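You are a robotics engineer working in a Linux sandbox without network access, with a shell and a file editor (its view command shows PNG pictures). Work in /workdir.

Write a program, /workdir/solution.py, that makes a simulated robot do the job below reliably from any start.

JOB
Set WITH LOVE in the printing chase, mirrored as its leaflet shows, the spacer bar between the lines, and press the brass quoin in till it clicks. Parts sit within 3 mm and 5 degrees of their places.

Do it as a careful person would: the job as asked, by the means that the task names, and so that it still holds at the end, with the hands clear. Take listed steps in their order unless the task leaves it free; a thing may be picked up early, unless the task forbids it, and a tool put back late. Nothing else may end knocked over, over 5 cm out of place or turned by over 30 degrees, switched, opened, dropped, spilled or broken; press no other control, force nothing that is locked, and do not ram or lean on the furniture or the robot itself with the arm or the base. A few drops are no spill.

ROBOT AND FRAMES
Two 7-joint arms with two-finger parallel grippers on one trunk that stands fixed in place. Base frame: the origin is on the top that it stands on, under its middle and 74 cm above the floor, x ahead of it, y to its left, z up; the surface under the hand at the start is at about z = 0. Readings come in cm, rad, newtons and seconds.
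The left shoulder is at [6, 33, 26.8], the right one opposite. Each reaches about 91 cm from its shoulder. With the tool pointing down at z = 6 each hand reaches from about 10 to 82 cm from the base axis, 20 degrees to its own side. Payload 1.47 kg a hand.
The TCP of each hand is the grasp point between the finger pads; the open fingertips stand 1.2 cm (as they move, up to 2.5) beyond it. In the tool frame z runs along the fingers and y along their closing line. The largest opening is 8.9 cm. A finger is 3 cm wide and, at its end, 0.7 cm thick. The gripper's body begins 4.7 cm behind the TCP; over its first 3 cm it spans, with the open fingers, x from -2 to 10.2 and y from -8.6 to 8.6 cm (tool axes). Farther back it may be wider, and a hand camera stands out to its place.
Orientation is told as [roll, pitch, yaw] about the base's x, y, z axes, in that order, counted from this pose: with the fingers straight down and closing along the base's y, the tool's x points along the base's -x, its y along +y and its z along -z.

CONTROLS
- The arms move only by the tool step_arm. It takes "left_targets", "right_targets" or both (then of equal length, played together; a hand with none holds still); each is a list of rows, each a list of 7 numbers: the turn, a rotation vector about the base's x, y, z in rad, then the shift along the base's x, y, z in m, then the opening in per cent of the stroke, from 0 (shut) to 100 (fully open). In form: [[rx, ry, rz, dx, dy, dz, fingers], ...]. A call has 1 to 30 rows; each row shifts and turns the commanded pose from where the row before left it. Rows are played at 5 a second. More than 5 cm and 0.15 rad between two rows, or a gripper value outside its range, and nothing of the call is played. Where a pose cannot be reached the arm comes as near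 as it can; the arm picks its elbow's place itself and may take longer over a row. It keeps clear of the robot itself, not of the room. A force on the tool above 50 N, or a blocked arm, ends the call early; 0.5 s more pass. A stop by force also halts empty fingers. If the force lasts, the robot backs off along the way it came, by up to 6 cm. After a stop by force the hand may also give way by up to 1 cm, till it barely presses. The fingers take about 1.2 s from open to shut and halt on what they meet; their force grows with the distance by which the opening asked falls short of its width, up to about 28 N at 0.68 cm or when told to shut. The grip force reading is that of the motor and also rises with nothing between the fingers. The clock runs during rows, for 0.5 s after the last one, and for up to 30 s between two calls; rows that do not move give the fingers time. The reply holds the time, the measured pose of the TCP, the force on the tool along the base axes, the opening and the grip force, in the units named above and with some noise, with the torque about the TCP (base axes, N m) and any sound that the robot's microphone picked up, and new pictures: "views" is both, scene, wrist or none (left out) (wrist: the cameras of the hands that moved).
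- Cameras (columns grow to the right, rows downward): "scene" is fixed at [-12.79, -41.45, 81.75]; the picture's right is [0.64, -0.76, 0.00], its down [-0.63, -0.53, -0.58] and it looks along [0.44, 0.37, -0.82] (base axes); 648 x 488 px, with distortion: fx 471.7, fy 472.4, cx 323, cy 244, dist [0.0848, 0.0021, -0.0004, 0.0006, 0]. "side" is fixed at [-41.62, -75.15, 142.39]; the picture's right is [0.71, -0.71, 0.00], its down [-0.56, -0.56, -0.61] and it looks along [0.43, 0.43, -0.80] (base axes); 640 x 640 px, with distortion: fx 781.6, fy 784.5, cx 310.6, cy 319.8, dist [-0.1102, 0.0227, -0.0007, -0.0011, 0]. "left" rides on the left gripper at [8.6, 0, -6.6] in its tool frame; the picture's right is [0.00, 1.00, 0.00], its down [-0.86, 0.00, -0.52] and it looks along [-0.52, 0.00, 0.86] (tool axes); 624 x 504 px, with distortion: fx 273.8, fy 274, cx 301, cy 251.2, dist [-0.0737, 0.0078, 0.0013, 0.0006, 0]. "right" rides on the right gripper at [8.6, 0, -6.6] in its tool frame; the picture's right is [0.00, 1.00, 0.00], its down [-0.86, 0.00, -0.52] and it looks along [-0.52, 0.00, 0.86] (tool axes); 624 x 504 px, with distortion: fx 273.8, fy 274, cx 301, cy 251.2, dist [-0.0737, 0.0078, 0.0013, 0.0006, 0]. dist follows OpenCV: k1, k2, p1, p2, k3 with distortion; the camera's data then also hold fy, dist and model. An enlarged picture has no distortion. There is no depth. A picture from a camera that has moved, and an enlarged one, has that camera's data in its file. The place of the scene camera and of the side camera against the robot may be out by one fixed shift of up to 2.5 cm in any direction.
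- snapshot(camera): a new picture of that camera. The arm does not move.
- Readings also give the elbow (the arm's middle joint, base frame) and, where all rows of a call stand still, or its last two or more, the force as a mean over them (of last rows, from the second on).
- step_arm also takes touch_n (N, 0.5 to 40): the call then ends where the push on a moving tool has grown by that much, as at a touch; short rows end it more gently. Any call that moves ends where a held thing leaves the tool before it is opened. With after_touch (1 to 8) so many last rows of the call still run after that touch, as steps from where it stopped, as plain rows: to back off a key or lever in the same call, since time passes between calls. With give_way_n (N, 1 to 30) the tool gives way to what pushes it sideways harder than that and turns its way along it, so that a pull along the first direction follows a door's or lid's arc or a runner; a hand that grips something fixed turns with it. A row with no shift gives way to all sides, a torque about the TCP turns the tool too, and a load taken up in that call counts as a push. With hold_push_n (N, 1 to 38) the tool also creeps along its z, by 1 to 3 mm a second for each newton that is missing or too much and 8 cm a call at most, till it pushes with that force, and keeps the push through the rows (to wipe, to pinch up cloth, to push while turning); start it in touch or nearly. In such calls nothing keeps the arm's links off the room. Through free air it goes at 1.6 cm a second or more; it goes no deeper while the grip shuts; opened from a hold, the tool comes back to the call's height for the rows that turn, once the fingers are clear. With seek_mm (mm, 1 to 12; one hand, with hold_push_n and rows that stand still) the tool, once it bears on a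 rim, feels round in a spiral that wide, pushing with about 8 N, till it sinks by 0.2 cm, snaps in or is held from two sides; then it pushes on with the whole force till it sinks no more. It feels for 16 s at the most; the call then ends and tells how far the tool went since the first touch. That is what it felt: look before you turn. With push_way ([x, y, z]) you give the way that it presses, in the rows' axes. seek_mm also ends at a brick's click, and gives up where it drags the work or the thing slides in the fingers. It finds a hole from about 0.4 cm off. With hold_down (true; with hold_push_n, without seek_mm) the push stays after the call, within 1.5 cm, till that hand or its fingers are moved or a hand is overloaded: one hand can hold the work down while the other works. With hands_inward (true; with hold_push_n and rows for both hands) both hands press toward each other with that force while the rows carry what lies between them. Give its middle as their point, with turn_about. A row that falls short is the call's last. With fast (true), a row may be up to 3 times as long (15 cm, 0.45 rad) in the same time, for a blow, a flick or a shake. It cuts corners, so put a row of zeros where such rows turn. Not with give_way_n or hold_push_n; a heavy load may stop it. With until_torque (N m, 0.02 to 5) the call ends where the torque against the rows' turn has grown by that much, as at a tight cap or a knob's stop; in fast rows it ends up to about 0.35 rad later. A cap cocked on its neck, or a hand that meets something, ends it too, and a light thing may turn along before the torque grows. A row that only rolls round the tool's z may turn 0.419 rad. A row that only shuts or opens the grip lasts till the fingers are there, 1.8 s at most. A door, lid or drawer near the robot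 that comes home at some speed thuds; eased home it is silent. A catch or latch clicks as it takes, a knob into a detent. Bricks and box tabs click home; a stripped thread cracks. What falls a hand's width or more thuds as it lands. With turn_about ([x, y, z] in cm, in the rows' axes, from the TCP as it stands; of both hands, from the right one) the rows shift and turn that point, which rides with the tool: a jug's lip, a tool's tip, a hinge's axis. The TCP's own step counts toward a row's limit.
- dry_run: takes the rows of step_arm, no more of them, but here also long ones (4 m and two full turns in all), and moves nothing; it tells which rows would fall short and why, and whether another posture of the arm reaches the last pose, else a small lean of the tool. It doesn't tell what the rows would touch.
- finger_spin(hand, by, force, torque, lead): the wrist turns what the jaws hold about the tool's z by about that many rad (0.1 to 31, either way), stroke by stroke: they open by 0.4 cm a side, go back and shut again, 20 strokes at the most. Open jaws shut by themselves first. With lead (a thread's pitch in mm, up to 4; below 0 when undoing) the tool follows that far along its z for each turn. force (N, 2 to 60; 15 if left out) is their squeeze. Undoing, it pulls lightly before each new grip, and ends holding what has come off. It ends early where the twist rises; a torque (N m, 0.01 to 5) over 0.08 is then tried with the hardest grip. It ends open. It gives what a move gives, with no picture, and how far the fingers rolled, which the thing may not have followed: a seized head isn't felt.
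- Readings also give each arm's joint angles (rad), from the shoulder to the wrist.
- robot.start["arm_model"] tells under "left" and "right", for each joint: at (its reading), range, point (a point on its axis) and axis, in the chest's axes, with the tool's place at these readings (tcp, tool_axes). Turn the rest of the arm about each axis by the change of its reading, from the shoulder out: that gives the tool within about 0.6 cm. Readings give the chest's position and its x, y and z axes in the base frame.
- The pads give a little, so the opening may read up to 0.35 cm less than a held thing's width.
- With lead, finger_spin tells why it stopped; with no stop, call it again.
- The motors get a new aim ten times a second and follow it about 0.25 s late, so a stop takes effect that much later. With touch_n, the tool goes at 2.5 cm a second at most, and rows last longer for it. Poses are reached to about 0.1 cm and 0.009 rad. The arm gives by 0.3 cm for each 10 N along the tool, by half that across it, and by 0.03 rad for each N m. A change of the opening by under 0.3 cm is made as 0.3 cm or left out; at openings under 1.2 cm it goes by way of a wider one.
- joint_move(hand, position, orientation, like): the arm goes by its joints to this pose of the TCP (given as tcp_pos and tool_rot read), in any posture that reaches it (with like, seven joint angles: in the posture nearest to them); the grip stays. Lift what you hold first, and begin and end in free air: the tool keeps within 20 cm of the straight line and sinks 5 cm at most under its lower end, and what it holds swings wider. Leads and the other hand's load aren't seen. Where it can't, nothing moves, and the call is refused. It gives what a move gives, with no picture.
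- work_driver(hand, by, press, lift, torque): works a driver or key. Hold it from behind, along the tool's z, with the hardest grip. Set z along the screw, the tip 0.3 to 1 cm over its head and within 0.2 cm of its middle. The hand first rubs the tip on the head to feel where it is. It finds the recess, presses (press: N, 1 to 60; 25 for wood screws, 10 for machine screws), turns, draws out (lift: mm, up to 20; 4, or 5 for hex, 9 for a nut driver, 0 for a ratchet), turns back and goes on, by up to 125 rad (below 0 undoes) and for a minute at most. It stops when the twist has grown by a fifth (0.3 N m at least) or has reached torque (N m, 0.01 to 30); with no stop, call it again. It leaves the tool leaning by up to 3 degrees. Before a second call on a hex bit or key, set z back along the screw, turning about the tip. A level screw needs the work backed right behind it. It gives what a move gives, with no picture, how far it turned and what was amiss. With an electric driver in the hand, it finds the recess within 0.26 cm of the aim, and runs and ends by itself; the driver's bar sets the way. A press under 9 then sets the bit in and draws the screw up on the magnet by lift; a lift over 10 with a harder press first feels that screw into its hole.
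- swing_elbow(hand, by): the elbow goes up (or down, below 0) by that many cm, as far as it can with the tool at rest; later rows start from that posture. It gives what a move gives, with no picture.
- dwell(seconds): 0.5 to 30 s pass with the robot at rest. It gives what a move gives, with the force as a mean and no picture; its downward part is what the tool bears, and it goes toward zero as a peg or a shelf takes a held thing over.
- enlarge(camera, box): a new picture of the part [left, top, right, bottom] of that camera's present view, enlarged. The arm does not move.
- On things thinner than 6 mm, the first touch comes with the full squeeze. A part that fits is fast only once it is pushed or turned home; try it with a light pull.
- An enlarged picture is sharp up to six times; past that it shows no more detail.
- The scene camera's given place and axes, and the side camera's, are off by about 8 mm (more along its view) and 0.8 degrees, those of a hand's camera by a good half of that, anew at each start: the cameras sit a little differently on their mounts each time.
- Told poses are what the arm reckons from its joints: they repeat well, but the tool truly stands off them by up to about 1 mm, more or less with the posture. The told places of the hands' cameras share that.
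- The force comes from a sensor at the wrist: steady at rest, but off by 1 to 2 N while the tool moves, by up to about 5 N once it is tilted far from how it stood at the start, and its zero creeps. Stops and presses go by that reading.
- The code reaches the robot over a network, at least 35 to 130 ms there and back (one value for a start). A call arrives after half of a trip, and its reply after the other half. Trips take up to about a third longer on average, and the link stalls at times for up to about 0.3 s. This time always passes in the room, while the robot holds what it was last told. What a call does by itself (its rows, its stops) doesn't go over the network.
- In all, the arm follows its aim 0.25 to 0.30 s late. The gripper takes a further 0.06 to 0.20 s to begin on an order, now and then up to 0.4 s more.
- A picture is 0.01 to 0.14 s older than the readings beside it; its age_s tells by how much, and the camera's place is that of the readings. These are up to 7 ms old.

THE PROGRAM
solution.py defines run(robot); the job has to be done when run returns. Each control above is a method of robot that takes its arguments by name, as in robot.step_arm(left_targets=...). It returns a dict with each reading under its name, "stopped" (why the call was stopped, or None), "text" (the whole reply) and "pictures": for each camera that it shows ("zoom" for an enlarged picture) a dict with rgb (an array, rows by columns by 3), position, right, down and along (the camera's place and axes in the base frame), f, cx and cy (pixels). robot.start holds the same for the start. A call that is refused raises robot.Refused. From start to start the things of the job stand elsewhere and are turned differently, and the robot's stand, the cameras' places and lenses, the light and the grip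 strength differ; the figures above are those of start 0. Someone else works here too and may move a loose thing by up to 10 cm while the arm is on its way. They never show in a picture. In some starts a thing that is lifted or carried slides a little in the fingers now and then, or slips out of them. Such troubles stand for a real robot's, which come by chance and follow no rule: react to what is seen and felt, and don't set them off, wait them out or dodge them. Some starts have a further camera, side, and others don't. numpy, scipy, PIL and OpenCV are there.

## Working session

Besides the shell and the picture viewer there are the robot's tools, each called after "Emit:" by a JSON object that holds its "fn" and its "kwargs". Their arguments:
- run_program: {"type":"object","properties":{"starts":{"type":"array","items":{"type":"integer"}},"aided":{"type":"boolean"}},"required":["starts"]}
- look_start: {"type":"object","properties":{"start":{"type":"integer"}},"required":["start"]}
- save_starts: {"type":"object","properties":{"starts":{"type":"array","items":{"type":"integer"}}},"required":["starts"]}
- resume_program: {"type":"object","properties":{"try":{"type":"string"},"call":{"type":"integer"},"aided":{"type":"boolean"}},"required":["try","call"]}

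Start 0 reads:
time_s: 0.0
left_tcp_pos: [55.3, 3.53, 24.57]
left_tool_rot: [0.0, -0.002, 0.0]
left_ft_force: [0.0, 0.0, 0.0]
left_torque: [0.0, 0.0, 0.0]
left_opening: 8.88
left_grip_force: 0.0
left_joint angles: [0.042, 0.407, 0.62, 1.538, -0.243, 1.274, -2.447]
left_elbow: [21.3, 29.3, 52.01]
right_tcp_pos: [35.18, -30.11, 35.12]
right_tool_rot: [0.002, -0.002, 0.0]
right_ft_force: [0.0, 0.0, 0.0]
right_torque: [0.0, 0.0, 0.0]
right_opening: 8.88
right_grip_force: 0.0
right_joint angles: [1.272, -0.946, -0.665, 2.199, -0.534, 1.744, -2.4]
right_elbow: [2.79, -54.41, 47.3]
chest position: [-0.0, 0.0, 26.8]
chest axes: [[1.0, 0.0004, 0.0], [-0.0004, 1.0, 0.0], [0.0, 0.0, 1.0]]
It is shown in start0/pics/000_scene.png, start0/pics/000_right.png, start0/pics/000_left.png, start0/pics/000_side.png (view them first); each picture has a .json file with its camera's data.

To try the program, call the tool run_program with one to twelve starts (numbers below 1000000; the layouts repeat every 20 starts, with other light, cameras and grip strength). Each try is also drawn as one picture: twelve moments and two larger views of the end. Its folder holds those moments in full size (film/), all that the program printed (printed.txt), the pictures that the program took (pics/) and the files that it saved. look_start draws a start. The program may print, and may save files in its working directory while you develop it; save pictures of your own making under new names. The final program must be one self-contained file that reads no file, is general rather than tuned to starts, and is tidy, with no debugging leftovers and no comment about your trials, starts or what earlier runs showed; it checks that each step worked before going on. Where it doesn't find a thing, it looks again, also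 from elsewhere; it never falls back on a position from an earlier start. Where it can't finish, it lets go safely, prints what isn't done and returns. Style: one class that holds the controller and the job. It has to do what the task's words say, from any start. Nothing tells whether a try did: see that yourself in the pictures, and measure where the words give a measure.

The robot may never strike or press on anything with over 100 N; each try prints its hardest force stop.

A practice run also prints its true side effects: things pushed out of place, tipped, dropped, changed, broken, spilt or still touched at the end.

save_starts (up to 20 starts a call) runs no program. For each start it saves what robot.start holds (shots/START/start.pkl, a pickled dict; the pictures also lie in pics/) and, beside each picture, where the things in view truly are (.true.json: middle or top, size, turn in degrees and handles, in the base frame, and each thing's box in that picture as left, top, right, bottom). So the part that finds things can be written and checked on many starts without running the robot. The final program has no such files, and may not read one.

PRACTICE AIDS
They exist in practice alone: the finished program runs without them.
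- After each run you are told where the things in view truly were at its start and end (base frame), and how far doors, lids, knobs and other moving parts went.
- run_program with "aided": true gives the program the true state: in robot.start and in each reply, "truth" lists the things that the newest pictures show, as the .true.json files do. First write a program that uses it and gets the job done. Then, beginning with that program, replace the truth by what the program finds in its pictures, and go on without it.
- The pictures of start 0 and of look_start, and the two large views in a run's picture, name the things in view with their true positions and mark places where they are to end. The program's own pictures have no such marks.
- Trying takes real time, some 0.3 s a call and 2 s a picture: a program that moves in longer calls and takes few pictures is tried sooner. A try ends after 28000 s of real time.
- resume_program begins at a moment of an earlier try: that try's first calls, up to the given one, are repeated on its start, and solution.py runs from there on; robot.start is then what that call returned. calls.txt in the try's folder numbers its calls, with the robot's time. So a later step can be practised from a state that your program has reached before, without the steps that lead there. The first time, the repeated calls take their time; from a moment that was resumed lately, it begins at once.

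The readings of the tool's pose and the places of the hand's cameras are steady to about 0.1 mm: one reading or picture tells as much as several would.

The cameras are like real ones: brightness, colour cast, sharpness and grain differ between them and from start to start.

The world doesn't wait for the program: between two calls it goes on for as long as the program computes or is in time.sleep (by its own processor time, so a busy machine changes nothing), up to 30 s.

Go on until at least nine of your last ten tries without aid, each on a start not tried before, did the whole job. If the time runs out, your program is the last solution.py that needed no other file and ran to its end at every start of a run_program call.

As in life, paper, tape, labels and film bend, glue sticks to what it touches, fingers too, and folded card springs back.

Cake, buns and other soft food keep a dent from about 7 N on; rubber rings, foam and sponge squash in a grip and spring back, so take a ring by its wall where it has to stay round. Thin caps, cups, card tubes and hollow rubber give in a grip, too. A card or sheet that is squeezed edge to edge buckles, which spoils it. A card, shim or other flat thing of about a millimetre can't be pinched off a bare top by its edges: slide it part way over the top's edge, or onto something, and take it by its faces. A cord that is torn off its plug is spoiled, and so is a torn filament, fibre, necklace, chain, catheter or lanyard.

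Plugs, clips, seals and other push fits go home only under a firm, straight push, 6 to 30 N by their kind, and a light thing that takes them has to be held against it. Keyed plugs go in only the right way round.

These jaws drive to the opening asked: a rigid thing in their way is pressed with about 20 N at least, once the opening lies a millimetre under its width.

```bash
cd /workdir; ls -laR . | head -60; cat start0/pics/*.json; python3 -V; nproc; free -g
```

```text
.:
total 16
drwxr-xr-x  4 agent agent 4096 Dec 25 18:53 .
drwxr-xr-x 22 root  root  4096 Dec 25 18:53 ..
drwxr-xr-x  2 agent agent 4096 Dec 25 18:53 pics
drwxr-xr-x  3 agent agent 4096 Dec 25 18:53 start0

./pics:
total 8
drwxr-xr-x 2 agent agent 4096 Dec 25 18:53 .
drwxr-xr-x 4 agent agent 4096 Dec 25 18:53 ..

./start0:
total 12
drwxr-xr-x 3 agent agent 4096 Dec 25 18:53 .
drwxr-xr-x 4 agent agent 4096 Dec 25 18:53 ..
drwxr-xr-x 2 agent agent 4096 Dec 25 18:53 pics

./start0/pics:
total 1844
drwxr-xr-x 2 agent agent   4096 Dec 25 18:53 .
drwxr-xr-x 3 agent agent   4096 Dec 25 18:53 ..
-rw-r--r-- 1 agent agent    269 Jan  1  1970 000_left.json
-rw-r--r-- 1 agent agent 393601 Jan  1  1970 000_left.png
-rw-r--r-- 1 agent agent    271 Jan  1  1970 000_right.json
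-rw-r--r-- 1 agent agent 430823 Jan  1  1970 000_right.png
-rw-r--r-- 1 agent agent    272 Jan  1  1970 000_scene.json
-rw-r--r-- 1 agent agent 425067 Jan  1  1970 000_scene.png
-rw-r--r-- 1 agent agent    277 Jan  1  1970 000_side.json
-rw-r--r-- 1 agent agent 605356 Jan  1  1970 000_side.png
{"position": [46.71, 3.47, 31.2], "right": [-0.0012, 1.0, -0.0002], "down": [0.8556, 0.0011, 0.5176], "along": [0.5176, 0.0005, -0.8556], "f": 273.8, "cx": 301.0, "cy": 251.2, "fy": 274.0, "dist": [-0.0737, 0.0078, 0.0013, 0.0006, 0], "model": "radial", "age_s": 0.015}{"position": [26.49, -30.13, 41.68], "right": [-0.001, 1.0, 0.0016], "down": [0.8554, -0.0001, 0.5178], "along": [0.5178, 0.0019, -0.8554], "f": 273.8, "cx": 301.0, "cy": 251.2, "fy": 274.0, "dist": [-0.0737, 0.0078, 0.0013, 0.0006, 0], "model": "radial", "age_s": 0.019}{"position": [-12.79, -41.45, 81.75], "right": [0.6446, -0.7645, 0.0], "down": [-0.6252, -0.5272, -0.5755], "along": [0.44, 0.371, -0.8178], "f": 471.7, "cx": 323.0, "cy": 244.0, "fy": 472.4, "dist": [0.0848, 0.0021, -0.0004, 0.0006, 0], "model": "radial", "age_s": 0.019}{"position": [-41.62, -75.15, 142.39], "right": [0.7087, -0.7055, 0.0], "down": [-0.5612, -0.5638, -0.606], "along": [0.4275, 0.4294, -0.7955], "f": 781.6, "cx": 310.6, "cy": 319.8, "fy": 784.5, "dist": [-0.1102, 0.0227, -0.0007, -0.0011, 0], "model": "radial", "age_s": 0.017}Python 3.13.15
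2
               total        used        free      shared  buff/cache   available
Mem:               3           0           3           0           0           3
Swap:              0           0           0
```

View /workdir/start0/pics/000_scene.png

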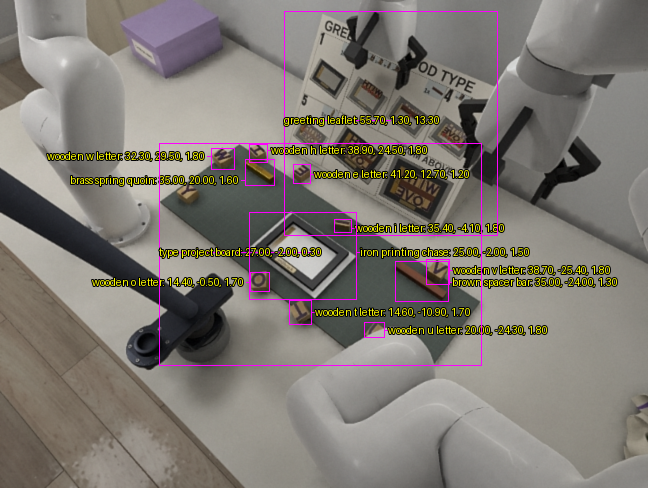

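View /workdir/start0/pics/000_right.png

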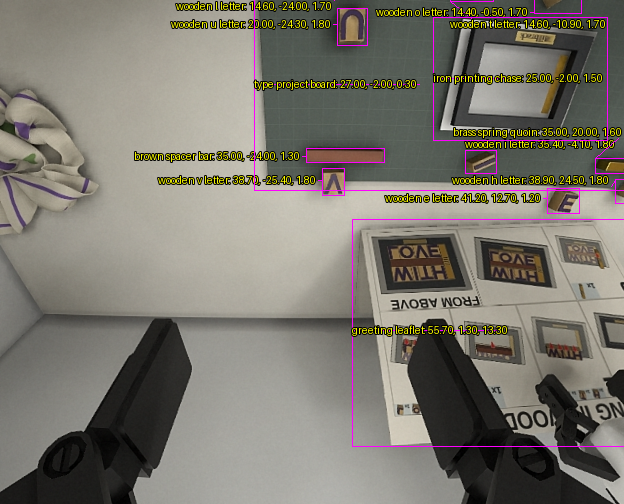

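View /workdir/start0/pics/000_left.png

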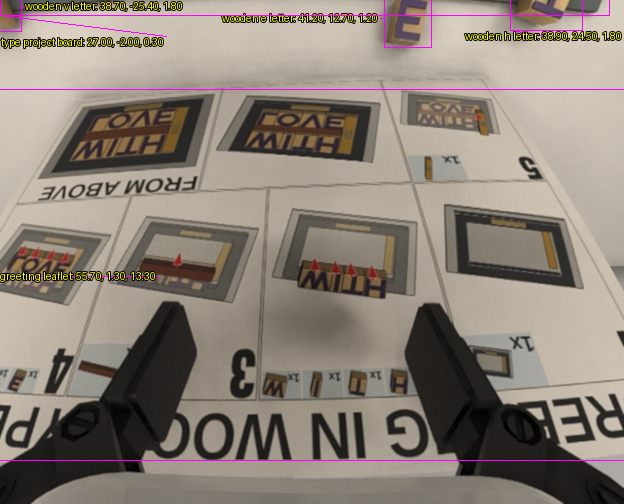

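View /workdir/start0/pics/000_side.png

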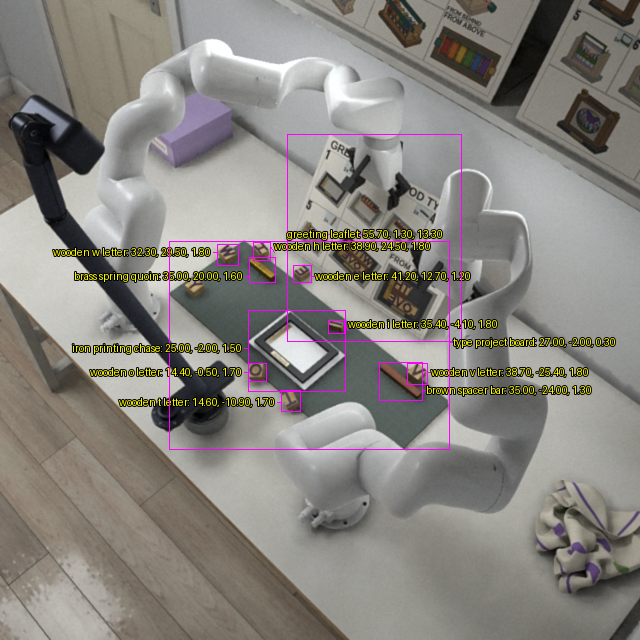

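Emit:
{"fn": "save_starts", "kwargs": {"starts": [0,1,2,3,4,5,6,7,8,9,10,11,12,13,14,15,16,17,18,19]}}

```text
shots/0: start.pkl, pics/000_scene.true.json, pics/000_right.true.json, pics/000_left.true.json, pics/000_side.true.json
shots/1: start.pkl, pics/000_scene.true.json, pics/000_right.true.json, pics/000_left.true.json, pics/000_side.true.json
shots/2: start.pkl, pics/000_scene.true.json, pics/000_right.true.json, pics/000_left.true.json, pics/000_side.true.json
shots/3: start.pkl, pics/000_scene.true.json, pics/000_right.true.json, pics/000_left.true.json, pics/000_side.true.json
shots/4: start.pkl, pics/000_scene.true.json, pics/000_right.true.json, pics/000_left.true.json, pics/000_side.true.json
shots/5: start.pkl, pics/000_scene.true.json, pics/000_right.true.json, pics/000_left.true.json, pics/000_side.true.json
shots/6: start.pkl, pics/000_scene.true.json, pics/000_right.true.json, pics/000_left.true.json, pics/000_side.true.json
shots/7: start.pkl, pics/000_scene.true.json, pics/000_right.true.json, pics/000_left.true.json, pics/000_side.true.json
shots/8: start.pkl, pics/000_scene.true.json, pics/000_right.true.json, pics/000_left.true.json, pics/000_side.true.json
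shots/9: start.pkl, pics/000_scene.true.json, pics/000_right.true.json, pics/000_left.true.json, pics/000_side.true.json
shots/10: start.pkl, pics/000_scene.true.json, pics/000_right.true.json, pics/000_left.true.json, pics/000_side.true.json
shots/11: start.pkl, pics/000_scene.true.json, pics/000_right.true.json, pics/000_left.true.json, pics/000_side.true.json
shots/12: start.pkl, pics/000_scene.true.json, pics/000_right.true.json, pics/000_left.true.json, pics/000_side.true.json
shots/13: start.pkl, pics/000_scene.true.json, pics/000_right.true.json, pics/000_left.true.json, pics/000_side.true.json
shots/14: start.pkl, pics/000_scene.true.json, pics/000_right.true.json, pics/000_left.true.json, pics/000_side.true.json
shots/15: start.pkl, pics/000_scene.true.json, pics/000_right.true.json, pics/000_left.true.json, pics/000_side.true.json
shots/16: start.pkl, pics/000_scene.true.json, pics/000_right.true.json, pics/000_left.true.json, pics/000_side.true.json
shots/17: start.pkl, pics/000_scene.true.json, pics/000_right.true.json, pics/000_left.true.json, pics/000_side.true.json
shots/18: start.pkl, pics/000_scene.true.json, pics/000_right.true.json, pics/000_left.true.json, pics/000_side.true.json
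shots/19: start.pkl, pics/000_scene.true.json, pics/000_right.true.json, pics/000_left.true.json, pics/000_side.true.json
```

```bash
cd /workdir; ls shots/0 shots/0/pics; cat shots/0/pics/000_scene.true.json; echo; python3 -c "
import pickle
s=pickle.load(open('shots/0/start.pkl','rb'))
for k,v in s.items():
    if k=='pictures':
        for c,p in v.items(): print(c,{a:(b.shape if a=='rgb' else b) for a,b in p.items()})
    else: print(k,repr(v))
"; pip list 2>/dev/null
```

```text
shots/0:
pics
start.pkl

shots/0/pics:
000_left.json
000_left.png
000_left.true.json
000_right.json
000_right.png
000_right.true.json
000_scene.json
000_scene.png
000_scene.true.json
000_side.json
000_side.png
000_side.true.json
{"time_s": 0.0, "things": [{"name": "wooden w letter", "centre": [32.3, 29.5, 1.8], "size": [4.0, 3.2, 2.3], "yaw": -99.0, "tilt": 0, "foot_top_z": [0.6, 2.9], "box": [211, 148, 234, 169]}, {"name": "wooden i letter", "centre": [35.4, -4.1, 1.8], "size": [1.4, 3.2, 2.3], "yaw": 27.0, "tilt": 0, "foot_top_z": [0.6, 2.9], "box": [334, 219, 351, 232]}, {"name": "wooden t letter", "centre": [14.6, -10.9, 1.7], "size": [2.6, 3.2, 2.3], "yaw": 157.0, "tilt": 20, "foot_top_z": [0.0, 3.4], "box": [289, 300, 311, 324]}, {"name": "wooden h letter", "centre": [38.9, 24.5, 1.8], "size": [2.8, 3.2, 2.3], "yaw": -11.0, "tilt": 0, "foot_top_z": [0.6, 2.9], "box": [249, 144, 267, 162]}, {"name": "wooden l letter", "centre": [14.6, -24.0, 1.7], "size": [2.3, 3.2, 2.3], "yaw": 129.0, "tilt": 19, "foot_top_z": [0.0, 3.4]}, {"name": "wooden o letter", "centre": [14.4, -0.5, 1.7], "size": [3.0, 3.2, 2.3], "yaw": 130.0, "tilt": 15, "foot_top_z": [0.0, 3.3], "box": [250, 272, 269, 291]}, {"name": "wooden v letter", "centre": [38.7, -25.4, 1.8], "size": [3.0, 3.2, 2.3], "yaw": -89.0, "tilt":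 0, "foot_top_z": [0.6, 2.9], "box": [426, 259, 449, 284]}, {"name": "wooden e letter", "centre": [41.2, 12.7, 1.2], "size": [2.5, 3.2, 2.3], "yaw": -95.0, "tilt": 0, "foot_top_z": [0.0, 2.3], "box": [293, 164, 310, 183]}, {"name": "brown spacer bar", "centre": [35.0, -24.0, 1.3], "size": [10.8, 1.6, 1.4], "yaw": -90.0, "tilt": 0, "foot_top_z": [0.6, 2.0], "box": [395, 261, 448, 301]}, {"name": "brass spring quoin", "centre": [35.0, 20.0, 1.6], "size": [1.4, 7.9, 2.0], "yaw": 0.0, "tilt": 0, "foot_top_z": [0.6, 2.6], "box": [245, 159, 274, 185]}, {"name": "greeting leaflet", "centre": [55.7, 1.3, 13.3], "size": [42.0, 19.3, 26.5], "yaw": -87.0, "tilt": 0, "foot_top_z": [0.0, 26.5], "box": [284, 11, 497, 235]}, {"name": "wooden u letter", "centre": [20.0, -24.3, 1.8], "size": [2.8, 3.2, 2.3], "yaw": -88.0, "tilt": 0, "foot_top_z": [0.6, 2.9], "box": [364, 322, 384, 337]}, {"name": "type project board", "centre": [27.0, -2.0, 0.3], "size": [66.0, 24.0, 0.6], "yaw": -90.0, "tilt": 0, "foot_top_z": [0.0, 0.6], "box": [159, 143, 481, 365]}, {"name": "iron printing chase", "centre": [25.0, -2.0, 1.5], "size": [18.0, 12.8, 1.8], "yaw": -90.0, "tilt": 0, "foot_top_z": [0.6, 2.4], "box": [249, 212, 356, 299]}]}
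stopped None
text 'time_s: 0.0\nleft_tcp_pos: [55.3, 3.53, 24.57]\nleft_tool_rot: [0.0, -0.002, 0.0]\nleft_ft_force: [0.0, 0.0, 0.0]\nleft_torque: [0.0, 0.0, 0.0]\nleft_opening: 8.88\nleft_grip_force: 0.0\nleft_joint angles: [0.042, 0.407, 0.62, 1.538, -0.243, 1.274, -2.447]\nleft_elbow: [21.3, 29.3, 52.01]\nright_tcp_pos: [35.18, -30.11, 35.12]\nright_tool_rot: [0.002, -0.002, 0.0]\nright_ft_force: [0.0, 0.0, 0.0]\nright_torque: [0.0, 0.0, 0.0]\nright_opening: 8.88\nright_grip_force: 0.0\nright_joint angles: [1.272, -0.946, -0.665, 2.199, -0.534, 1.744, -2.4]\nright_elbow: [2.79, -54.41, 47.3]\nchest position: [-0.0, 0.0, 26.8]\nchest axes: [[1.0, 0.0004, 0.0], [-0.0004, 1.0, 0.0], [0.0, 0.0, 1.0]]'
time_s 0.0
left_tcp_pos [55.3, 3.53, 24.57]
left_tool_rot [0.0, -0.002, 0.0]
left_ft_force [0.0, 0.0, 0.0]
left_torque [0.0, 0.0, 0.0]
left_opening 8.88
left_grip_force 0.0
left_joint angles [0.042, 0.407, 0.62, 1.538, -0.243, 1.274, -2.447]
left_elbow [21.3, 29.3, 52.01]
right_tcp_pos [35.18, -30.11, 35.12]
right_tool_rot [0.002, -0.002, 0.0]
right_ft_force [0.0, 0.0, 0.0]
right_torque [0.0, 0.0, 0.0]
right_opening 8.88
right_grip_force 0.0
right_joint angles [1.272, -0.946, -0.665, 2.199, -0.534, 1.744, -2.4]
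right_elbow [2.79, -54.41, 47.3]
chest position [-0.0, 0.0, 26.8]
chest axes [[1.0, 0.0004, 0.0], [-0.0004, 1.0, 0.0], [0.0, 0.0, 1.0]]
scene {'position': array([-12.79, -41.45,  81.75]), 'right': array([ 0.6446, -0.7645,  0.    ]), 'down': array([-0.6252, -0.5272, -0.5755]), 'along': array([ 0.44  ,  0.371 , -0.8178]), 'f': 471.7, 'cx': 323.0, 'cy': 244.0, 'fy': 472.4, 'dist': array([ 0.0848,  0.0021, -0.0004,  0.0006,  0.    ]), 'model': 'radial', 'age_s': 0.019, 'rgb': (488, 648, 3)}
right {'position': array([ 26.49, -30.13,  41.68]), 'right': array([-0.001 ,  1.    ,  0.0016]), 'down': array([ 8.554e-01, -1.000e-04,  5.178e-01]), 'along': array([ 0.5178,  0.0019, -0.8554]), 'f': 273.8, 'cx': 301.0, 'cy': 251.2, 'fy': 274.0, 'dist': array([-0.0737,  0.0078,  0.0013,  0.0006,  0.    ]), 'model': 'radial', 'age_s': 0.019, 'rgb': (504, 624, 3)}
left {'position': array([46.71,  3.47, 31.2 ]), 'right': array([-1.2e-03,  1.0e+00, -2.0e-04]), 'down': array([0.8556, 0.0011, 0.5176]), 'along': array([ 5.176e-01,  5.000e-04, -8.556e-01]), 'f': 273.8, 'cx': 301.0, 'cy': 251.2, 'fy': 274.0, 'dist': array([-0.0737,  0.0078,  0.0013,  0.0006,  0.    ]), 'model': 'radial', 'age_s': 0.015, 'rgb': (504, 624, 3)}
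side {'position': array([-41.62, -75.15, 142.39]), 'right': array([ 0.7087, -0.7055,  0.    ]), 'down': array([-0.5612, -0.5638, -0.606 ]), 'along': array([ 0.4275,  0.4294, -0.7955]), 'f': 781.6, 'cx': 310.6, 'cy': 319.8, 'fy': 784.5, 'dist': array([-0.1102,  0.0227, -0.0007, -0.0011,  0.    ]), 'model': 'radial', 'age_s': 0.017, 'rgb': (640, 640, 3)}
arm_model {'left': {'at': [0.04206, 0.40596, 0.61942, 1.53816, -0.24243, 1.27339, -2.4473], 'range': [[-3.05433, 3.05433], [-2.02458, 2.05949], [-3.05433, 3.05433], [-0.05236, 3.15905], [-3.05433, 3.05433], [-1.65806, 3.10669], [-3.05433, 3.05433]], 'point': [[6.0, 33.0, 0.0], [6.0, 33.0, 0.0], [17.56, 32.51, 26.92], [21.36, 29.3, 25.23], [49.42, 8.38, 22.45], [49.42, 8.38, 22.45], [55.27, 3.51, 12.77]], 'axis': [[0.0, 0.0, -1.0], [0.0421, 0.9991, 0.0], [-0.3945, 0.0166, -0.9187], [0.5672, 0.791, -0.2293], [-0.7354, 0.6118, 0.2914], [0.6396, 0.7687, 0.0004], [-0.0016, 0.0008, 1.0]], 'slides': [False, False, False, False, False, False, False], 'tcp': [55.3, 3.5, -2.21], 'tool_axes': [[-1.0, -0.0002, -0.0016], [-0.0002, 1.0, -0.0008], [0.0016, -0.0008, -1.0]]}, 'right': {'at': [1.27269, -0.94632, -0.66497, 2.19877, -0.53372, 1.74289, -2.40053], 'range': [[-3.05433, 3.05433], [-2.02458, 2.05949], [-3.05433, 3.05433], [-0.05236, 3.15905], [-3.05433, 3.05433], [-1.65806, 3.10669], [-3.05433, 3.05433]], 'point': [[6.0, -33.0, 0.0], [6.0, -33.0, 0.0], [-0.98, -55.72, 17.13], [2.83, -54.36, 20.49], [29.52, -35.28, 32.99], [29.52, -35.28, 32.99], [35.14, -30.14, 23.31]], 'axis': [[0.0, 0.0, 1.0], [-0.9559, 0.2936, 0.0], [-0.2382, -0.7755, 0.5847], [-0.6464, 0.5759, 0.5005], [0.7265, 0.6649, 0.1732], [-0.6751, 0.7378, -0.0006], [0.0019, 0.0009, -1.0]], 'slides': [False, False, False, False, False, False, False], 'tcp': [35.17, -30.12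, 8.33], 'tool_axes': [[-1.0, 0.0, -0.0019], [0.0, 1.0, 0.0009], [0.0019, 0.0009, -1.0]]}}
```

```bash
cd /workdir; python3 -c "
import cv2, numpy, scipy, PIL; print(cv2.__version__, numpy.__version__, scipy.__version__, PIL.__version__)
import json,glob,pickle
for i in range(20):
    th={}
    for f in glob.glob(f'shots/{i}/pics/*.true.json'):
        for t in json.load(open(f))['things']: th[t['name']]=t
    s=pickle.load(open(f'shots/{i}/start.pkl','rb'))
    print('---',i,s['left_tcp_pos'],s['right_tcp_pos'],s['chest position'],list(s['pictures']), s['pictures']['scene']['position'])
    for n in sorted(th):
        t=th[n]; print('   ',n,t['centre'],t['size'],t['yaw'],t['tilt'],t['foot_top_z'])
"; which gcc g++ cc; python3 -c "import mujoco"; python3 -c "import torch"; python3 -c "import matplotlib"; python3 -c "import sklearn"; fc-list | head
```

```text
4.12.0 2.3.5 1.16.1 12.3.0
--- 0 [55.3, 3.53, 24.57] [35.18, -30.11, 35.12] [-0.0, 0.0, 26.8] ['scene', 'right', 'left', 'side'] [-12.79 -41.45  81.75]
    brass spring quoin [35.0, 20.0, 1.6] [1.4, 7.9, 2.0] 0.0 0 [0.6, 2.6]
    brown spacer bar [35.0, -24.0, 1.3] [10.8, 1.6, 1.4] -90.0 0 [0.6, 2.0]
    greeting leaflet [55.7, 1.3, 13.3] [42.0, 19.3, 26.5] -87.0 0 [0.0, 26.5]
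    iron printing chase [25.0, -2.0, 1.5] [18.0, 12.8, 1.8] -90.0 0 [0.6, 2.4]
    type project board [27.0, -2.0, 0.3] [66.0, 24.0, 0.6] -90.0 0 [0.0, 0.6]
    wooden e letter [41.2, 12.7, 1.2] [2.5, 3.2, 2.3] -95.0 0 [0.0, 2.3]
    wooden h letter [38.9, 24.5, 1.8] [2.8, 3.2, 2.3] -11.0 0 [0.6, 2.9]
    wooden i letter [35.4, -4.1, 1.8] [1.4, 3.2, 2.3] 27.0 0 [0.6, 2.9]
    wooden l letter [14.6, -24.0, 1.7] [2.3, 3.2, 2.3] 129.0 19 [0.0, 3.4]
    wooden o letter [14.4, -0.5, 1.7] [3.0, 3.2, 2.3] 130.0 15 [0.0, 3.3]
    wooden t letter [14.6, -10.9, 1.7] [2.6, 3.2, 2.3] 157.0 20 [0.0, 3.4]
    wooden u letter [20.0, -24.3, 1.8] [2.8, 3.2, 2.3] -88.0 0 [0.6, 2.9]
    wooden v letter [38.7, -25.4, 1.8] [3.0, 3.2, 2.3] -89.0 0 [0.6, 2.9]
    wooden w letter [32.3, 29.5, 1.8] [4.0, 3.2, 2.3] -99.0 0 [0.6, 2.9]
--- 1 [38.11, 8.98, 35.45] [36.25, -28.78, 31.77] [-0.01, 0.01, 26.79] ['scene', 'right', 'left', 'side'] [-12.41 -44.32  79.45]
    brass spring quoin [40.0, 25.0, 1.6] [1.4, 7.9, 2.0] 0.0 0 [0.6, 2.6]
    brown spacer bar [40.0, -19.0, 1.3] [10.8, 1.6, 1.4] -90.0 0 [0.6, 2.0]
    greeting leaflet [61.0, -2.8, 13.3] [42.0, 19.3, 26.5] -91.0 0 [0.0, 26.5]
    iron printing chase [30.0, 3.0, 1.5] [18.0, 12.8, 1.8] -90.0 0 [0.6, 2.4]
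    type project board [32.0, 3.0, 0.3] [66.0, 24.0, 0.6] -90.0 0 [0.0, 0.6]
    wooden e letter [44.6, 20.1, 1.7] [2.5, 3.2, 2.3] -121.0 16 [0.0, 3.3]
    wooden h letter [33.8, 35.5, 1.8] [2.8, 3.2, 2.3] -83.0 0 [0.6, 2.9]
    wooden i letter [42.7, -4.0, 1.8] [1.4, 3.2, 2.3] -90.0 0 [0.6, 2.9]
    wooden l letter [27.3, -28.8, 1.8] [2.3, 3.2, 2.3] 159.0 0 [0.6, 2.9]
    wooden o letter [18.8, 18.1, 1.5] [3.0, 3.2, 2.3] 76.0 12 [0.0, 3.1]
    wooden t letter [42.0, -29.2, 1.8] [2.6, 3.2, 2.3] -36.0 0 [0.6, 2.9]
    wooden u letter [25.0, -19.3, 1.8] [2.8, 3.2, 2.3] -88.0 0 [0.6, 2.9]
    wooden v letter [19.5, -8.7, 1.7] [3.0, 3.2, 2.3] 80.0 18 [0.0, 3.3]
    wooden w letter [39.1, 33.3, 1.8] [4.0, 3.2, 2.3] 78.0 0 [0.6, 2.9]
    wooden y letter [25.0, 32.1, 1.8] [3.2, 3.2, 2.3] -89.0 0 [0.6, 2.9]
--- 2 [46.22, 1.37, 32.7] [40.12, -35.24, 27.97] [0.0, 0.0, 26.81] ['scene', 'right', 'left', 'side'] [ 40.7  129.73 110.93]
    brass spring quoin [35.0, 25.0, 1.6] [1.4, 7.9, 2.0] 0.0 0 [0.6, 2.6]
    brown spacer bar [35.0, -19.0, 1.3] [10.8, 1.6, 1.4] -90.0 0 [0.6, 2.0]
    dispenser leaflet [58.4, 3.0, 79.3] [42.0, 19.3, 26.5] -90.0 0 [66.0, 92.5]
    greeting leaflet [53.9, -3.5, 13.3] [42.0, 19.3, 26.5] -92.0 0 [0.0, 26.5]
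    iron printing chase [25.0, 3.0, 1.5] [18.0, 12.8, 1.8] -90.0 0 [0.6, 2.4]Traceback (most recent call last):
  File "<string>", line 11, in <module>
    t=th[n]; print('   ',n,t['centre'],t['size'],t['yaw'],t['tilt'],t['foot_top_z'])
                                       ~^^^^^^^^
KeyError: 'size'
which: no gcc in (/usr/local/sbin:/usr/local/bin:/usr/sbin:/usr/bin:/sbin:/bin)
which: no g++ in (/usr/local/sbin:/usr/local/bin:/usr/sbin:/usr/bin:/sbin:/bin)
which: no cc in (/usr/local/sbin:/usr/local/bin:/usr/sbin:/usr/bin:/sbin:/bin)
Traceback (most recent call last):
  File "<string>", line 1, in <module>
    import torch
ModuleNotFoundError: No module named 'torch'
Traceback (most recent call last):
  File "<string>", line 1, in <module>
    import matplotlib
ModuleNotFoundError: No module named 'matplotlib'
Traceback (most recent call last):
  File "<string>", line 1, in <module>
    import sklearn
ModuleNotFoundError: No module named 'sklearn'
bash: fc-list: command not found
```

```bash
cd /workdir; mkdir -p v; python3 -c "
import cv2,pickle,numpy as np
ims=[]
for i in range(20):
    s=pickle.load(open(f'shots/{i}/start.pkl','rb'))
    print(i,{c:(p['rgb'].shape,p['f']) for c,p in s['pictures'].items()})
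    ims.append(cv2.resize(s['pictures']['scene']['rgb'][:,:,::-1],(480,360),interpolation=cv2.INTER_AREA))
cv2.imwrite('v/m.png',np.vstack([np.hstack(ims[r*4:r*4+4]) for r in range(5)]))
"
```

```text
0 {'scene': ((488, 648, 3), 471.7), 'right': ((504, 624, 3), 273.8), 'left': ((504, 624, 3), 273.8), 'side': ((640, 640, 3), 781.6)}
1 {'scene': ((488, 648, 3), 609.6), 'right': ((504, 624, 3), 273.8), 'left': ((504, 624, 3), 273.8), 'side': ((640, 640, 3), 680.4)}
2 {'scene': ((488, 648, 3), 638.7), 'right': ((504, 624, 3), 273.8), 'left': ((504, 624, 3), 273.8), 'side': ((640, 640, 3), 646.9)}
3 {'scene': ((488, 648, 3), 499.5), 'right': ((504, 624, 3), 273.8), 'left': ((504, 624, 3), 273.8), 'side': ((640, 640, 3), 595.8)}
4 {'scene': ((488, 648, 3), 499.3), 'right': ((504, 624, 3), 273.8), 'left': ((504, 624, 3), 273.8), 'side': ((640, 640, 3), 568.5)}
5 {'scene': ((488, 648, 3), 471.2), 'right': ((504, 624, 3), 273.8), 'left': ((504, 624, 3), 273.8), 'side': ((640, 640, 3), 598.4)}
6 {'scene': ((488, 648, 3), 469.8), 'right': ((504, 624, 3), 273.8), 'left': ((504, 624, 3), 273.8), 'side': ((640, 640, 3), 650.6)}
7 {'scene': ((488, 648, 3), 498.7), 'right': ((504, 624, 3), 273.8), 'left': ((504, 624, 3), 273.8), 'side': ((640, 640, 3), 653.5)}
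8 {'scene': ((488, 648, 3), 468.1), 'right': ((504, 624, 3), 273.8), 'left': ((504, 624, 3), 273.8), 'side': ((640, 640, 3), 781.6)}
9 {'scene': ((488, 648, 3), 502.5), 'right': ((504, 624, 3), 273.8), 'left': ((504, 624, 3), 273.8), 'side': ((640, 640, 3), 558.7)}
10 {'scene': ((488, 648, 3), 485.1), 'right': ((504, 624, 3), 273.8), 'left': ((504, 624, 3), 273.8), 'side': ((640, 640, 3), 781.6)}
11 {'scene': ((488, 648, 3), 638.7), 'right': ((504, 624, 3), 273.8), 'left': ((504, 624, 3), 273.8), 'side': ((640, 640, 3), 686.5)}
12 {'scene': ((488, 648, 3), 510.0), 'right': ((504, 624, 3), 273.8), 'left': ((504, 624, 3), 273.8), 'side': ((640, 640, 3), 781.6)}
13 {'scene': ((488, 648, 3), 569.8), 'right': ((504, 624, 3), 273.8), 'left': ((504, 624, 3), 273.8), 'side': ((640, 640, 3), 555.5)}
14 {'scene': ((488, 648, 3), 571.1), 'right': ((504, 624, 3), 273.8), 'left': ((504, 624, 3), 273.8), 'side': ((640, 640, 3), 781.6)}
15 {'scene': ((488, 648, 3), 572.3), 'right': ((504, 624, 3), 273.8), 'left': ((504, 624, 3), 273.8), 'side': ((640, 640, 3), 554.9)}
16 {'scene': ((488, 648, 3), 421.6), 'right': ((504, 624, 3), 273.8), 'left': ((504, 624, 3), 273.8), 'side': ((640, 640, 3), 618.6)}
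17 {'scene': ((488, 648, 3), 527.5), 'right': ((504, 624, 3), 273.8), 'left': ((504, 624, 3), 273.8), 'side': ((640, 640, 3), 599.7)}
18 {'scene': ((488, 648, 3), 638.7), 'right': ((504, 624, 3), 273.8), 'left': ((504, 624, 3), 273.8), 'side': ((640, 640, 3), 781.6)}
19 {'scene': ((488, 648, 3), 638.7), 'right': ((504, 624, 3), 273.8), 'left': ((504, 624, 3), 273.8), 'side': ((640, 640, 3), 585.5)}
```

View /workdir/v/m.png

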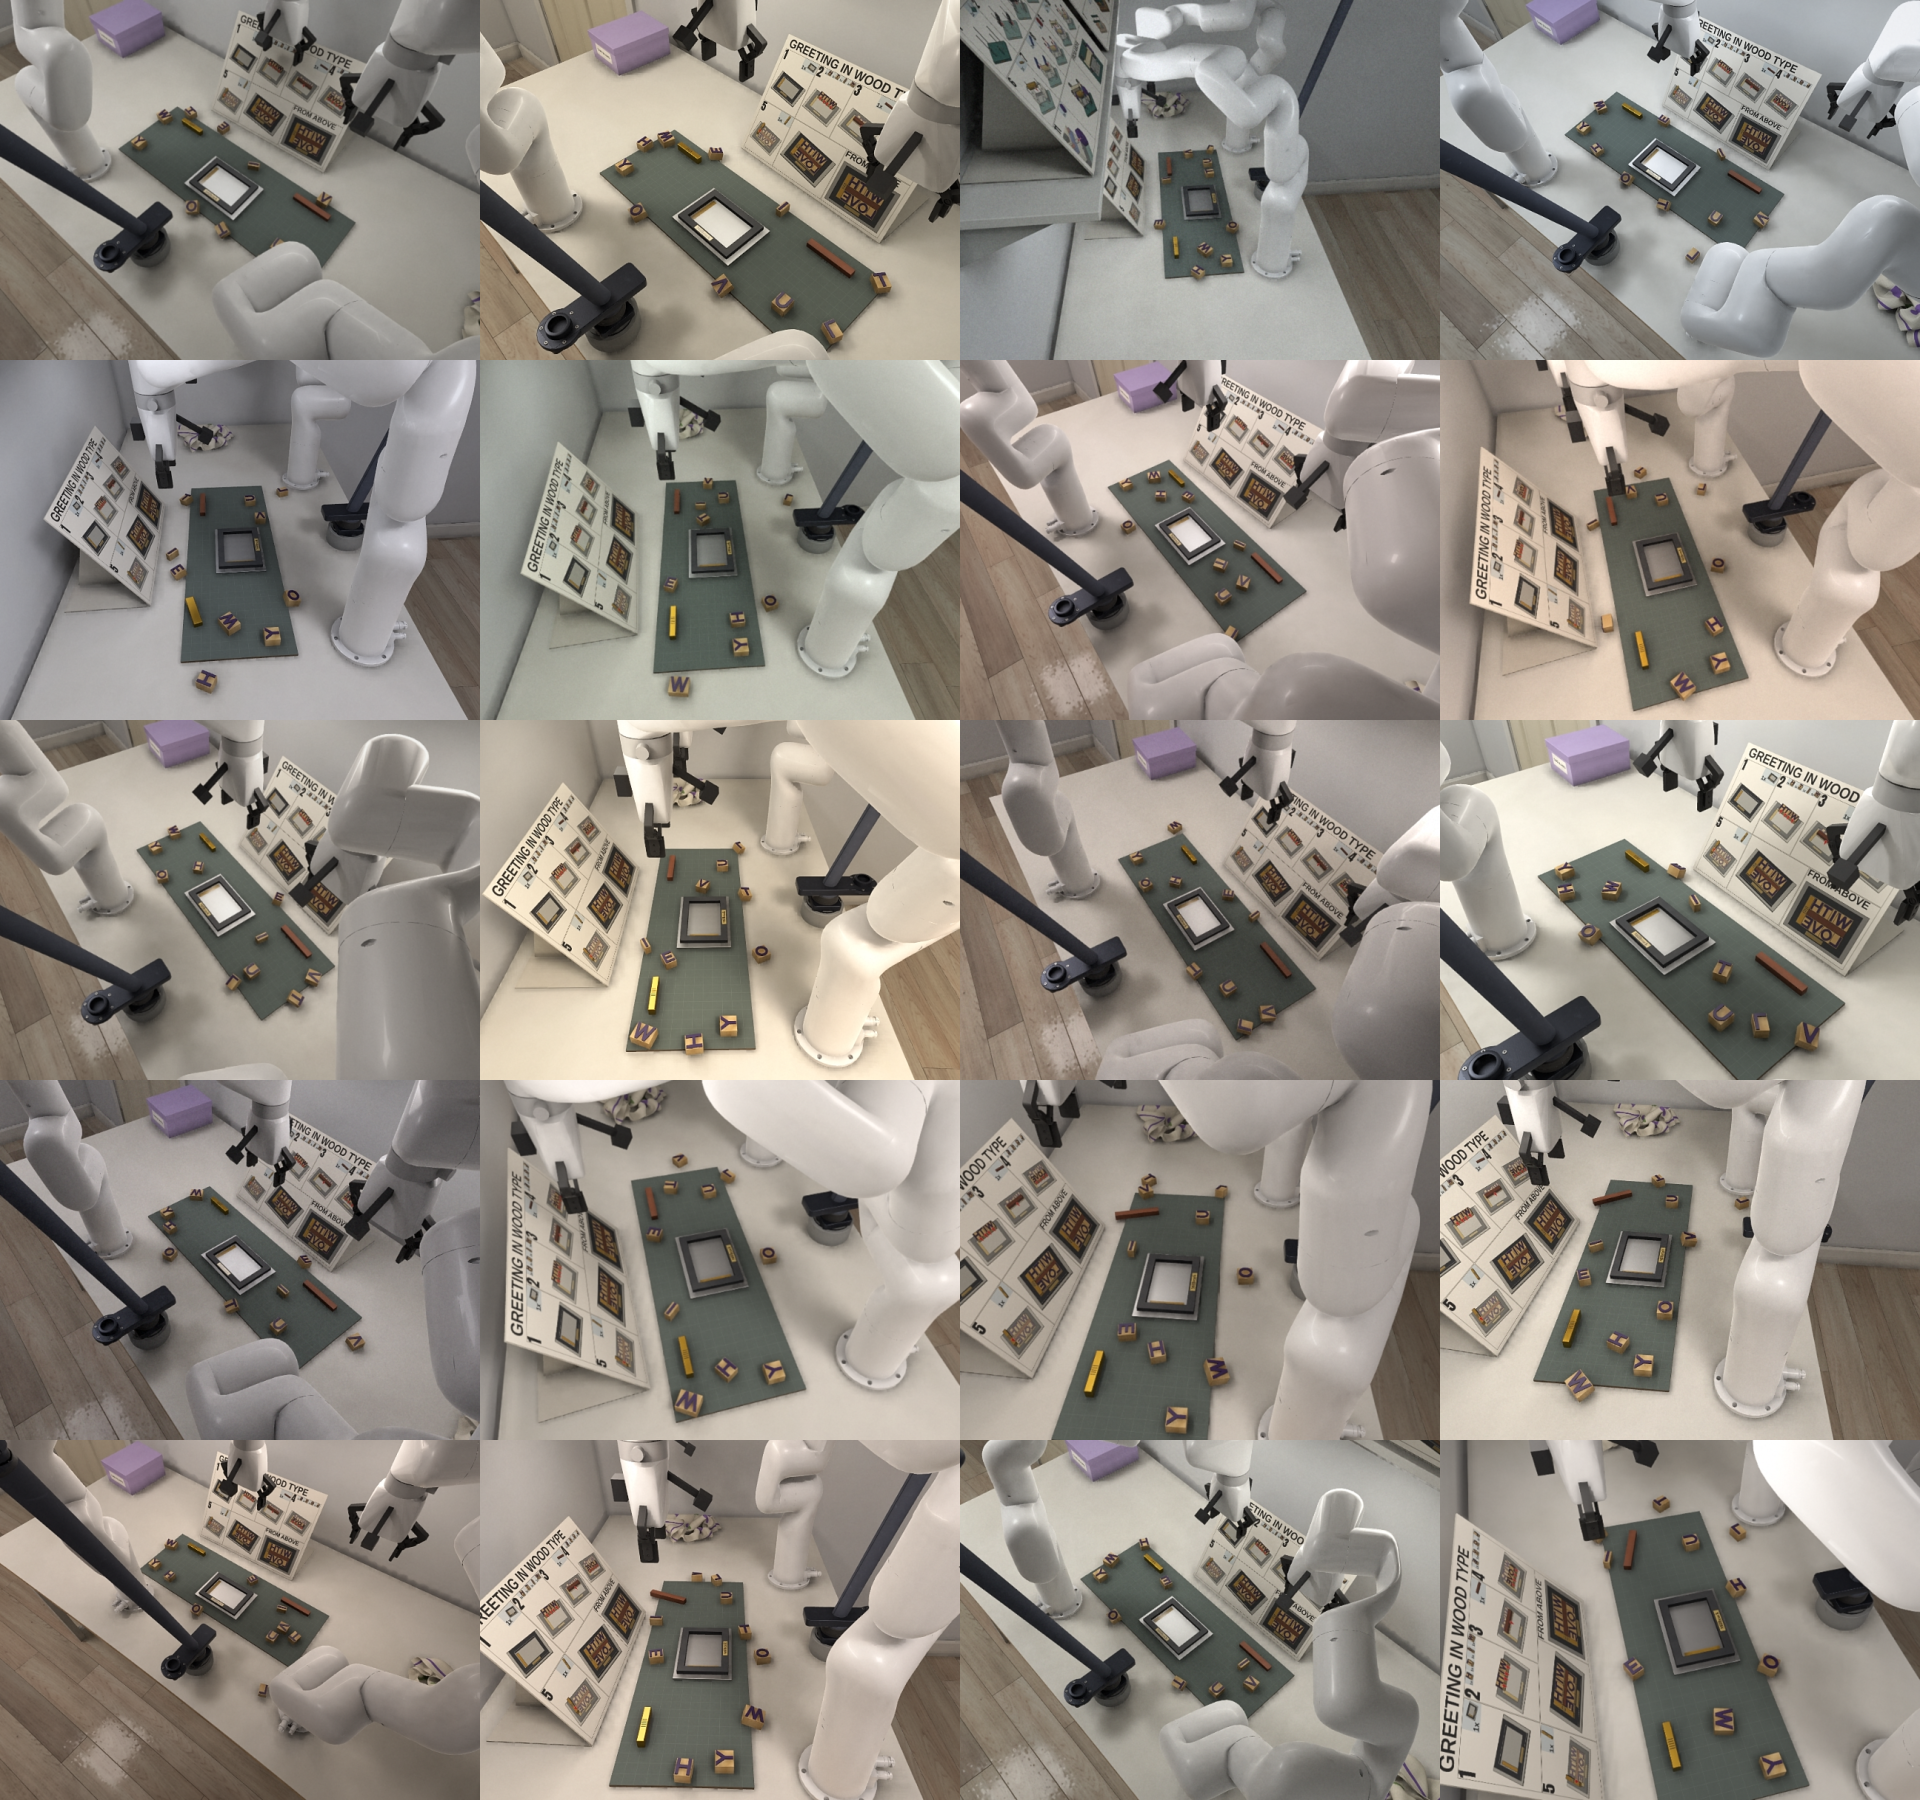

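```bash
cd /workdir; cat > solution.py <<'EOF'
import numpy as np, cv2, pickle
from scipy.spatial.transform import Rotation as Rot
def run(robot):
    st={'r':robot.start}
    def move(hand,pos,rot=(0,0,0),op=100,views='none'):
        r=st['r']
        p0=np.array(r[hand+'_tcp_pos']); R0=Rot.from_euler('xyz',r[hand+'_tool_rot'])
        rv=(Rot.from_euler('xyz',rot)*R0.inv()).as_rotvec(); d=(np.array(pos)-p0)/100
        n=int(max(np.linalg.norm(d)/0.04,np.linalg.norm(rv)/0.13))+1
        rows=[[*(rv/n),*(d/n),op]]*n
        r=robot.step_arm(**{hand+'_targets':rows},views=views)
        st['r']=r; print(r['text']); return r
    move('left',[40,3,30])
    r=move('left',[38,1,22],rot=(0,-0.4,0),views='wrist')
    print(r['pictures'].keys())
    z=robot.enlarge(camera='left',box=[100,80,520,400])
    print({k:v for k,v in z['pictures']['zoom'].items() if k!='rgb'}, z['pictures']['zoom']['rgb'].shape, z['text'])
    z=robot.enlarge(camera='left',box=[100,80,300,240])
    z=robot.enlarge(camera='left',box=[300,80,500,240])
    z=robot.enlarge(camera='left',box=[100,220,300,380])
    z=robot.enlarge(camera='left',box=[300,220,500,380])
    r=move('left',[29,-2,14],views='wrist')
    z=robot.enlarge(camera='left',box=[160,30,440,250])
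    print({k:v for k,v in z['pictures']['zoom'].items() if k!='rgb'}, z['pictures']['zoom']['rgb'].shape, z['text'])
    r=move('left',[22,-2,8],views='wrist')
    z=robot.enlarge(camera='left',box=[110,90,490,390])
    r=move('left',[25,-2,10],rot=(0,0,-1.57),views='wrist')
    z=robot.enlarge(camera='left',box=[110,70,490,370])
    r=move('left',[35,20,8],rot=(0,0,-1.57),views='wrist')
    z=robot.enlarge(camera='left',box=[150,100,450,340])
    r=move('left',[35,20,8],rot=(0,0,0),views='wrist')
    z=robot.enlarge(camera='left',box=[150,100,450,340])
    r=move('left',[30,20,15],op=0,views='both')
    r=move('left',[30,20,15],op=0,views='wrist')
    z=robot.enlarge(camera='left',box=[200,240,400,400])
    z=robot.enlarge(camera='left',box=[0,0,624,504])
    print({k:v for k,v in z['pictures']['zoom'].items() if k!='rgb'}, z['pictures']['zoom']['rgb'].shape, z['text'])
EOF
```

```text
(no output)
```

Emit:
{"fn": "run_program", "kwargs": {"starts": [0], "aided": true}}

```text
start 0: the program ran to its end; ended at 20 s after 21 calls; force stops 0; side effects: none; picture: runs/002_start0/film.png
truly, at the start (base frame, cm): wooden w letter middle [32.3, 29.5, 1.8], turned -99.0 degrees; wooden i letter middle [35.4, -4.1, 1.8], turned 27.0 degrees; wooden t letter middle [14.6, -10.9, 1.7], turned 157.0 degrees; wooden h letter middle [38.9, 24.5, 1.8], turned -11.0 degrees; wooden l letter middle [14.6, -24.0, 1.7], turned 129.0 degrees; wooden o letter middle [14.4, -0.5, 1.7], turned 130.0 degrees; wooden v letter middle [38.7, -25.4, 1.8], turned -89.0 degrees; wooden e letter middle [41.2, 12.7, 1.2], turned -95.0 degrees; brown spacer bar middle [35.0, -24.0, 1.3], turned -90.0 degrees; brass spring quoin middle [35.0, 20.0, 1.6], turned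 0.0 degrees; greeting leaflet middle [55.7, 1.3, 13.3], turned -87.0 degrees; wooden u letter middle [20.0, -24.3, 1.8], turned -88.0 degrees; type project board middle [27.0, -2.0, 0.3], turned -90.0 degrees; iron printing chase middle [25.0, -2.0, 1.5], turned -90.0 degrees
truly, at the end (base frame, cm): wooden w letter middle [32.3, 29.5, 1.8], turned -99.0 degrees; wooden i letter middle [35.4, -4.1, 1.8], turned 27.0 degrees; wooden t letter middle [14.6, -10.9, 1.7], turned 157.0 degrees; wooden h letter middle [38.9, 24.5, 1.8], turned -11.0 degrees; wooden l letter middle [14.6, -24.0, 1.7], turned 129.0 degrees; wooden o letter middle [14.4, -0.5, 1.7], turned 130.0 degrees; wooden v letter middle [38.7, -25.4, 1.8], turned -89.0 degrees; wooden e letter middle [41.2, 12.7, 1.2], turned -95.0 degrees; brown spacer bar middle [35.0, -24.0, 1.3], turned -90.0 degrees; brass spring quoin middle [35.0, 20.0, 1.6], turned 0.0 degrees; wooden y letter middle [20.0, 27.1, 1.8], turned -89.0 degrees; iron printing chase middle [25.0, -2.0, 1.5], turned -90.0 degrees; type project board middle [27.0, -2.0, 0.3], turned -90.0 degrees; greeting leaflet middle [55.7, 1.3, 13.3], turned -87.0 degrees; wooden u letter middle [20.0, -24.3, 1.8], turned -88.0 degrees
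8.01]
left_tool_rot: [0.002, 0.0, 0.003]
left_ft_force: [-0.1, 0.4, 0.0]
left_torque: [-0.07, -0.02, 0.0]
left_opening: 8.88
left_grip_force: 0.0
left_joint angles: [1.899, -1.658, -1.353, 2.634, -1.422, 1.754, -1.742]
left_elbow: [20.3, 59.1, 25.4]
right_tcp_pos: [35.18, -30.11, 35.12]
right_tool_rot: [0.002, -0.002, 0.0]
right_ft_force: [0.1, -0.1, 0.1]
right_torque: [0.01, 0.02, 0.0]
right_opening: 8.88
right_grip_force: 0.1
right_joint angles: [1.272, -0.946, -0.665, 2.199, -0.534, 1.742, -2.402]
right_elbow: [2.79, -54.41, 47.3]
left joints allow a turn about the tool's z of: [1.222, -4.887]
chest position: [-0.0, 0.0, 26.8]
chest axes: [[1.0, 0.0, 0.0], [0.0, 1.0, 0.0], [0.0, 0.0, 1.0]]
time_s: 18.7
left_tcp_pos: [29.96, 19.98, 14.98]
left_tool_rot: [0.0, -0.002, -0.003]
left_ft_force: [0.2, -0.4, -0.2]
left_torque: [0.02, 0.02, -0.01]
left_opening: 1.73
left_grip_force: 1.5
left_joint angles: [1.906, -1.627, -1.073, 2.69, -1.14, 1.831, -1.648]
left_elbow: [19.99, 59.19, 27.69]
right_tcp_pos: [35.18, -30.11, 35.12]
right_tool_rot: [0.0, -0.002, 0.0]
right_ft_force: [0.0, 0.0, 0.0]
right_torque: [0.0, 0.0, 0.0]
right_opening: 8.88
right_grip_force: 0.0
right_joint angles: [1.272, -0.946, -0.665, 2.199, -0.534, 1.742, -2.402]
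right_elbow: [2.79, -54.31, 47.3]
left joints allow a turn about the tool's z of: [1.571, -6.283]
chest position: [-0.0, 0.0, 26.8]
chest axes: [[1.0, 0.0001, 0.0], [-0.0001, 1.0, 0.0], [0.0, 0.0, 1.0]]
time_s: 19.5
left_tcp_pos: [30.05, 20.0, 15.05]
left_tool_rot: [0.0, -0.002, -0.002]
left_ft_force: [-0.3, 0.2, -0.2]
left_torque: [-0.02, -0.03, 0.01]
left_opening: 0.0
left_grip_force: 23.1
left_joint angles: [1.906, -1.625, -1.072, 2.688, -1.138, 1.831, -1.648]
left_elbow: [20.0, 59.19, 27.81]
right_tcp_pos: [35.18, -30.11, 35.12]
right_tool_rot: [0.0, -0.002, 0.0]
right_ft_force: [0.1, -0.1, 0.1]
right_torque: [0.02, 0.01, 0.0]
right_opening: 8.88
right_grip_force: 0.1
right_joint angles: [1.272, -0.946, -0.665, 2.199, -0.534, 1.742, -2.402]
right_elbow: [2.8, -54.38, 47.3]
left joints allow a turn about the tool's z of: [1.571, -6.283]
chest position: [-0.0, 0.0, 26.8]
chest axes: [[1.0, 0.0, 0.0], [0.0, 1.0, 0.0], [0.0, 0.0, 1.0]]
{'position': array([21.42, 19.97, 21.62]), 'right': array([1.7e-03, 1.0e+00, 5.0e-04]), 'down': array([ 0.8552, -0.0017,  0.5183]), 'along': array([ 5.183e-01, -6.000e-04, -8.552e-01]), 'f': 231.8, 'cx': 300.6, 'cy': 252.8, 'age_s': 0.022} (503, 624, 3) 0.85 times; it has an f, cx and cy of its own
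```

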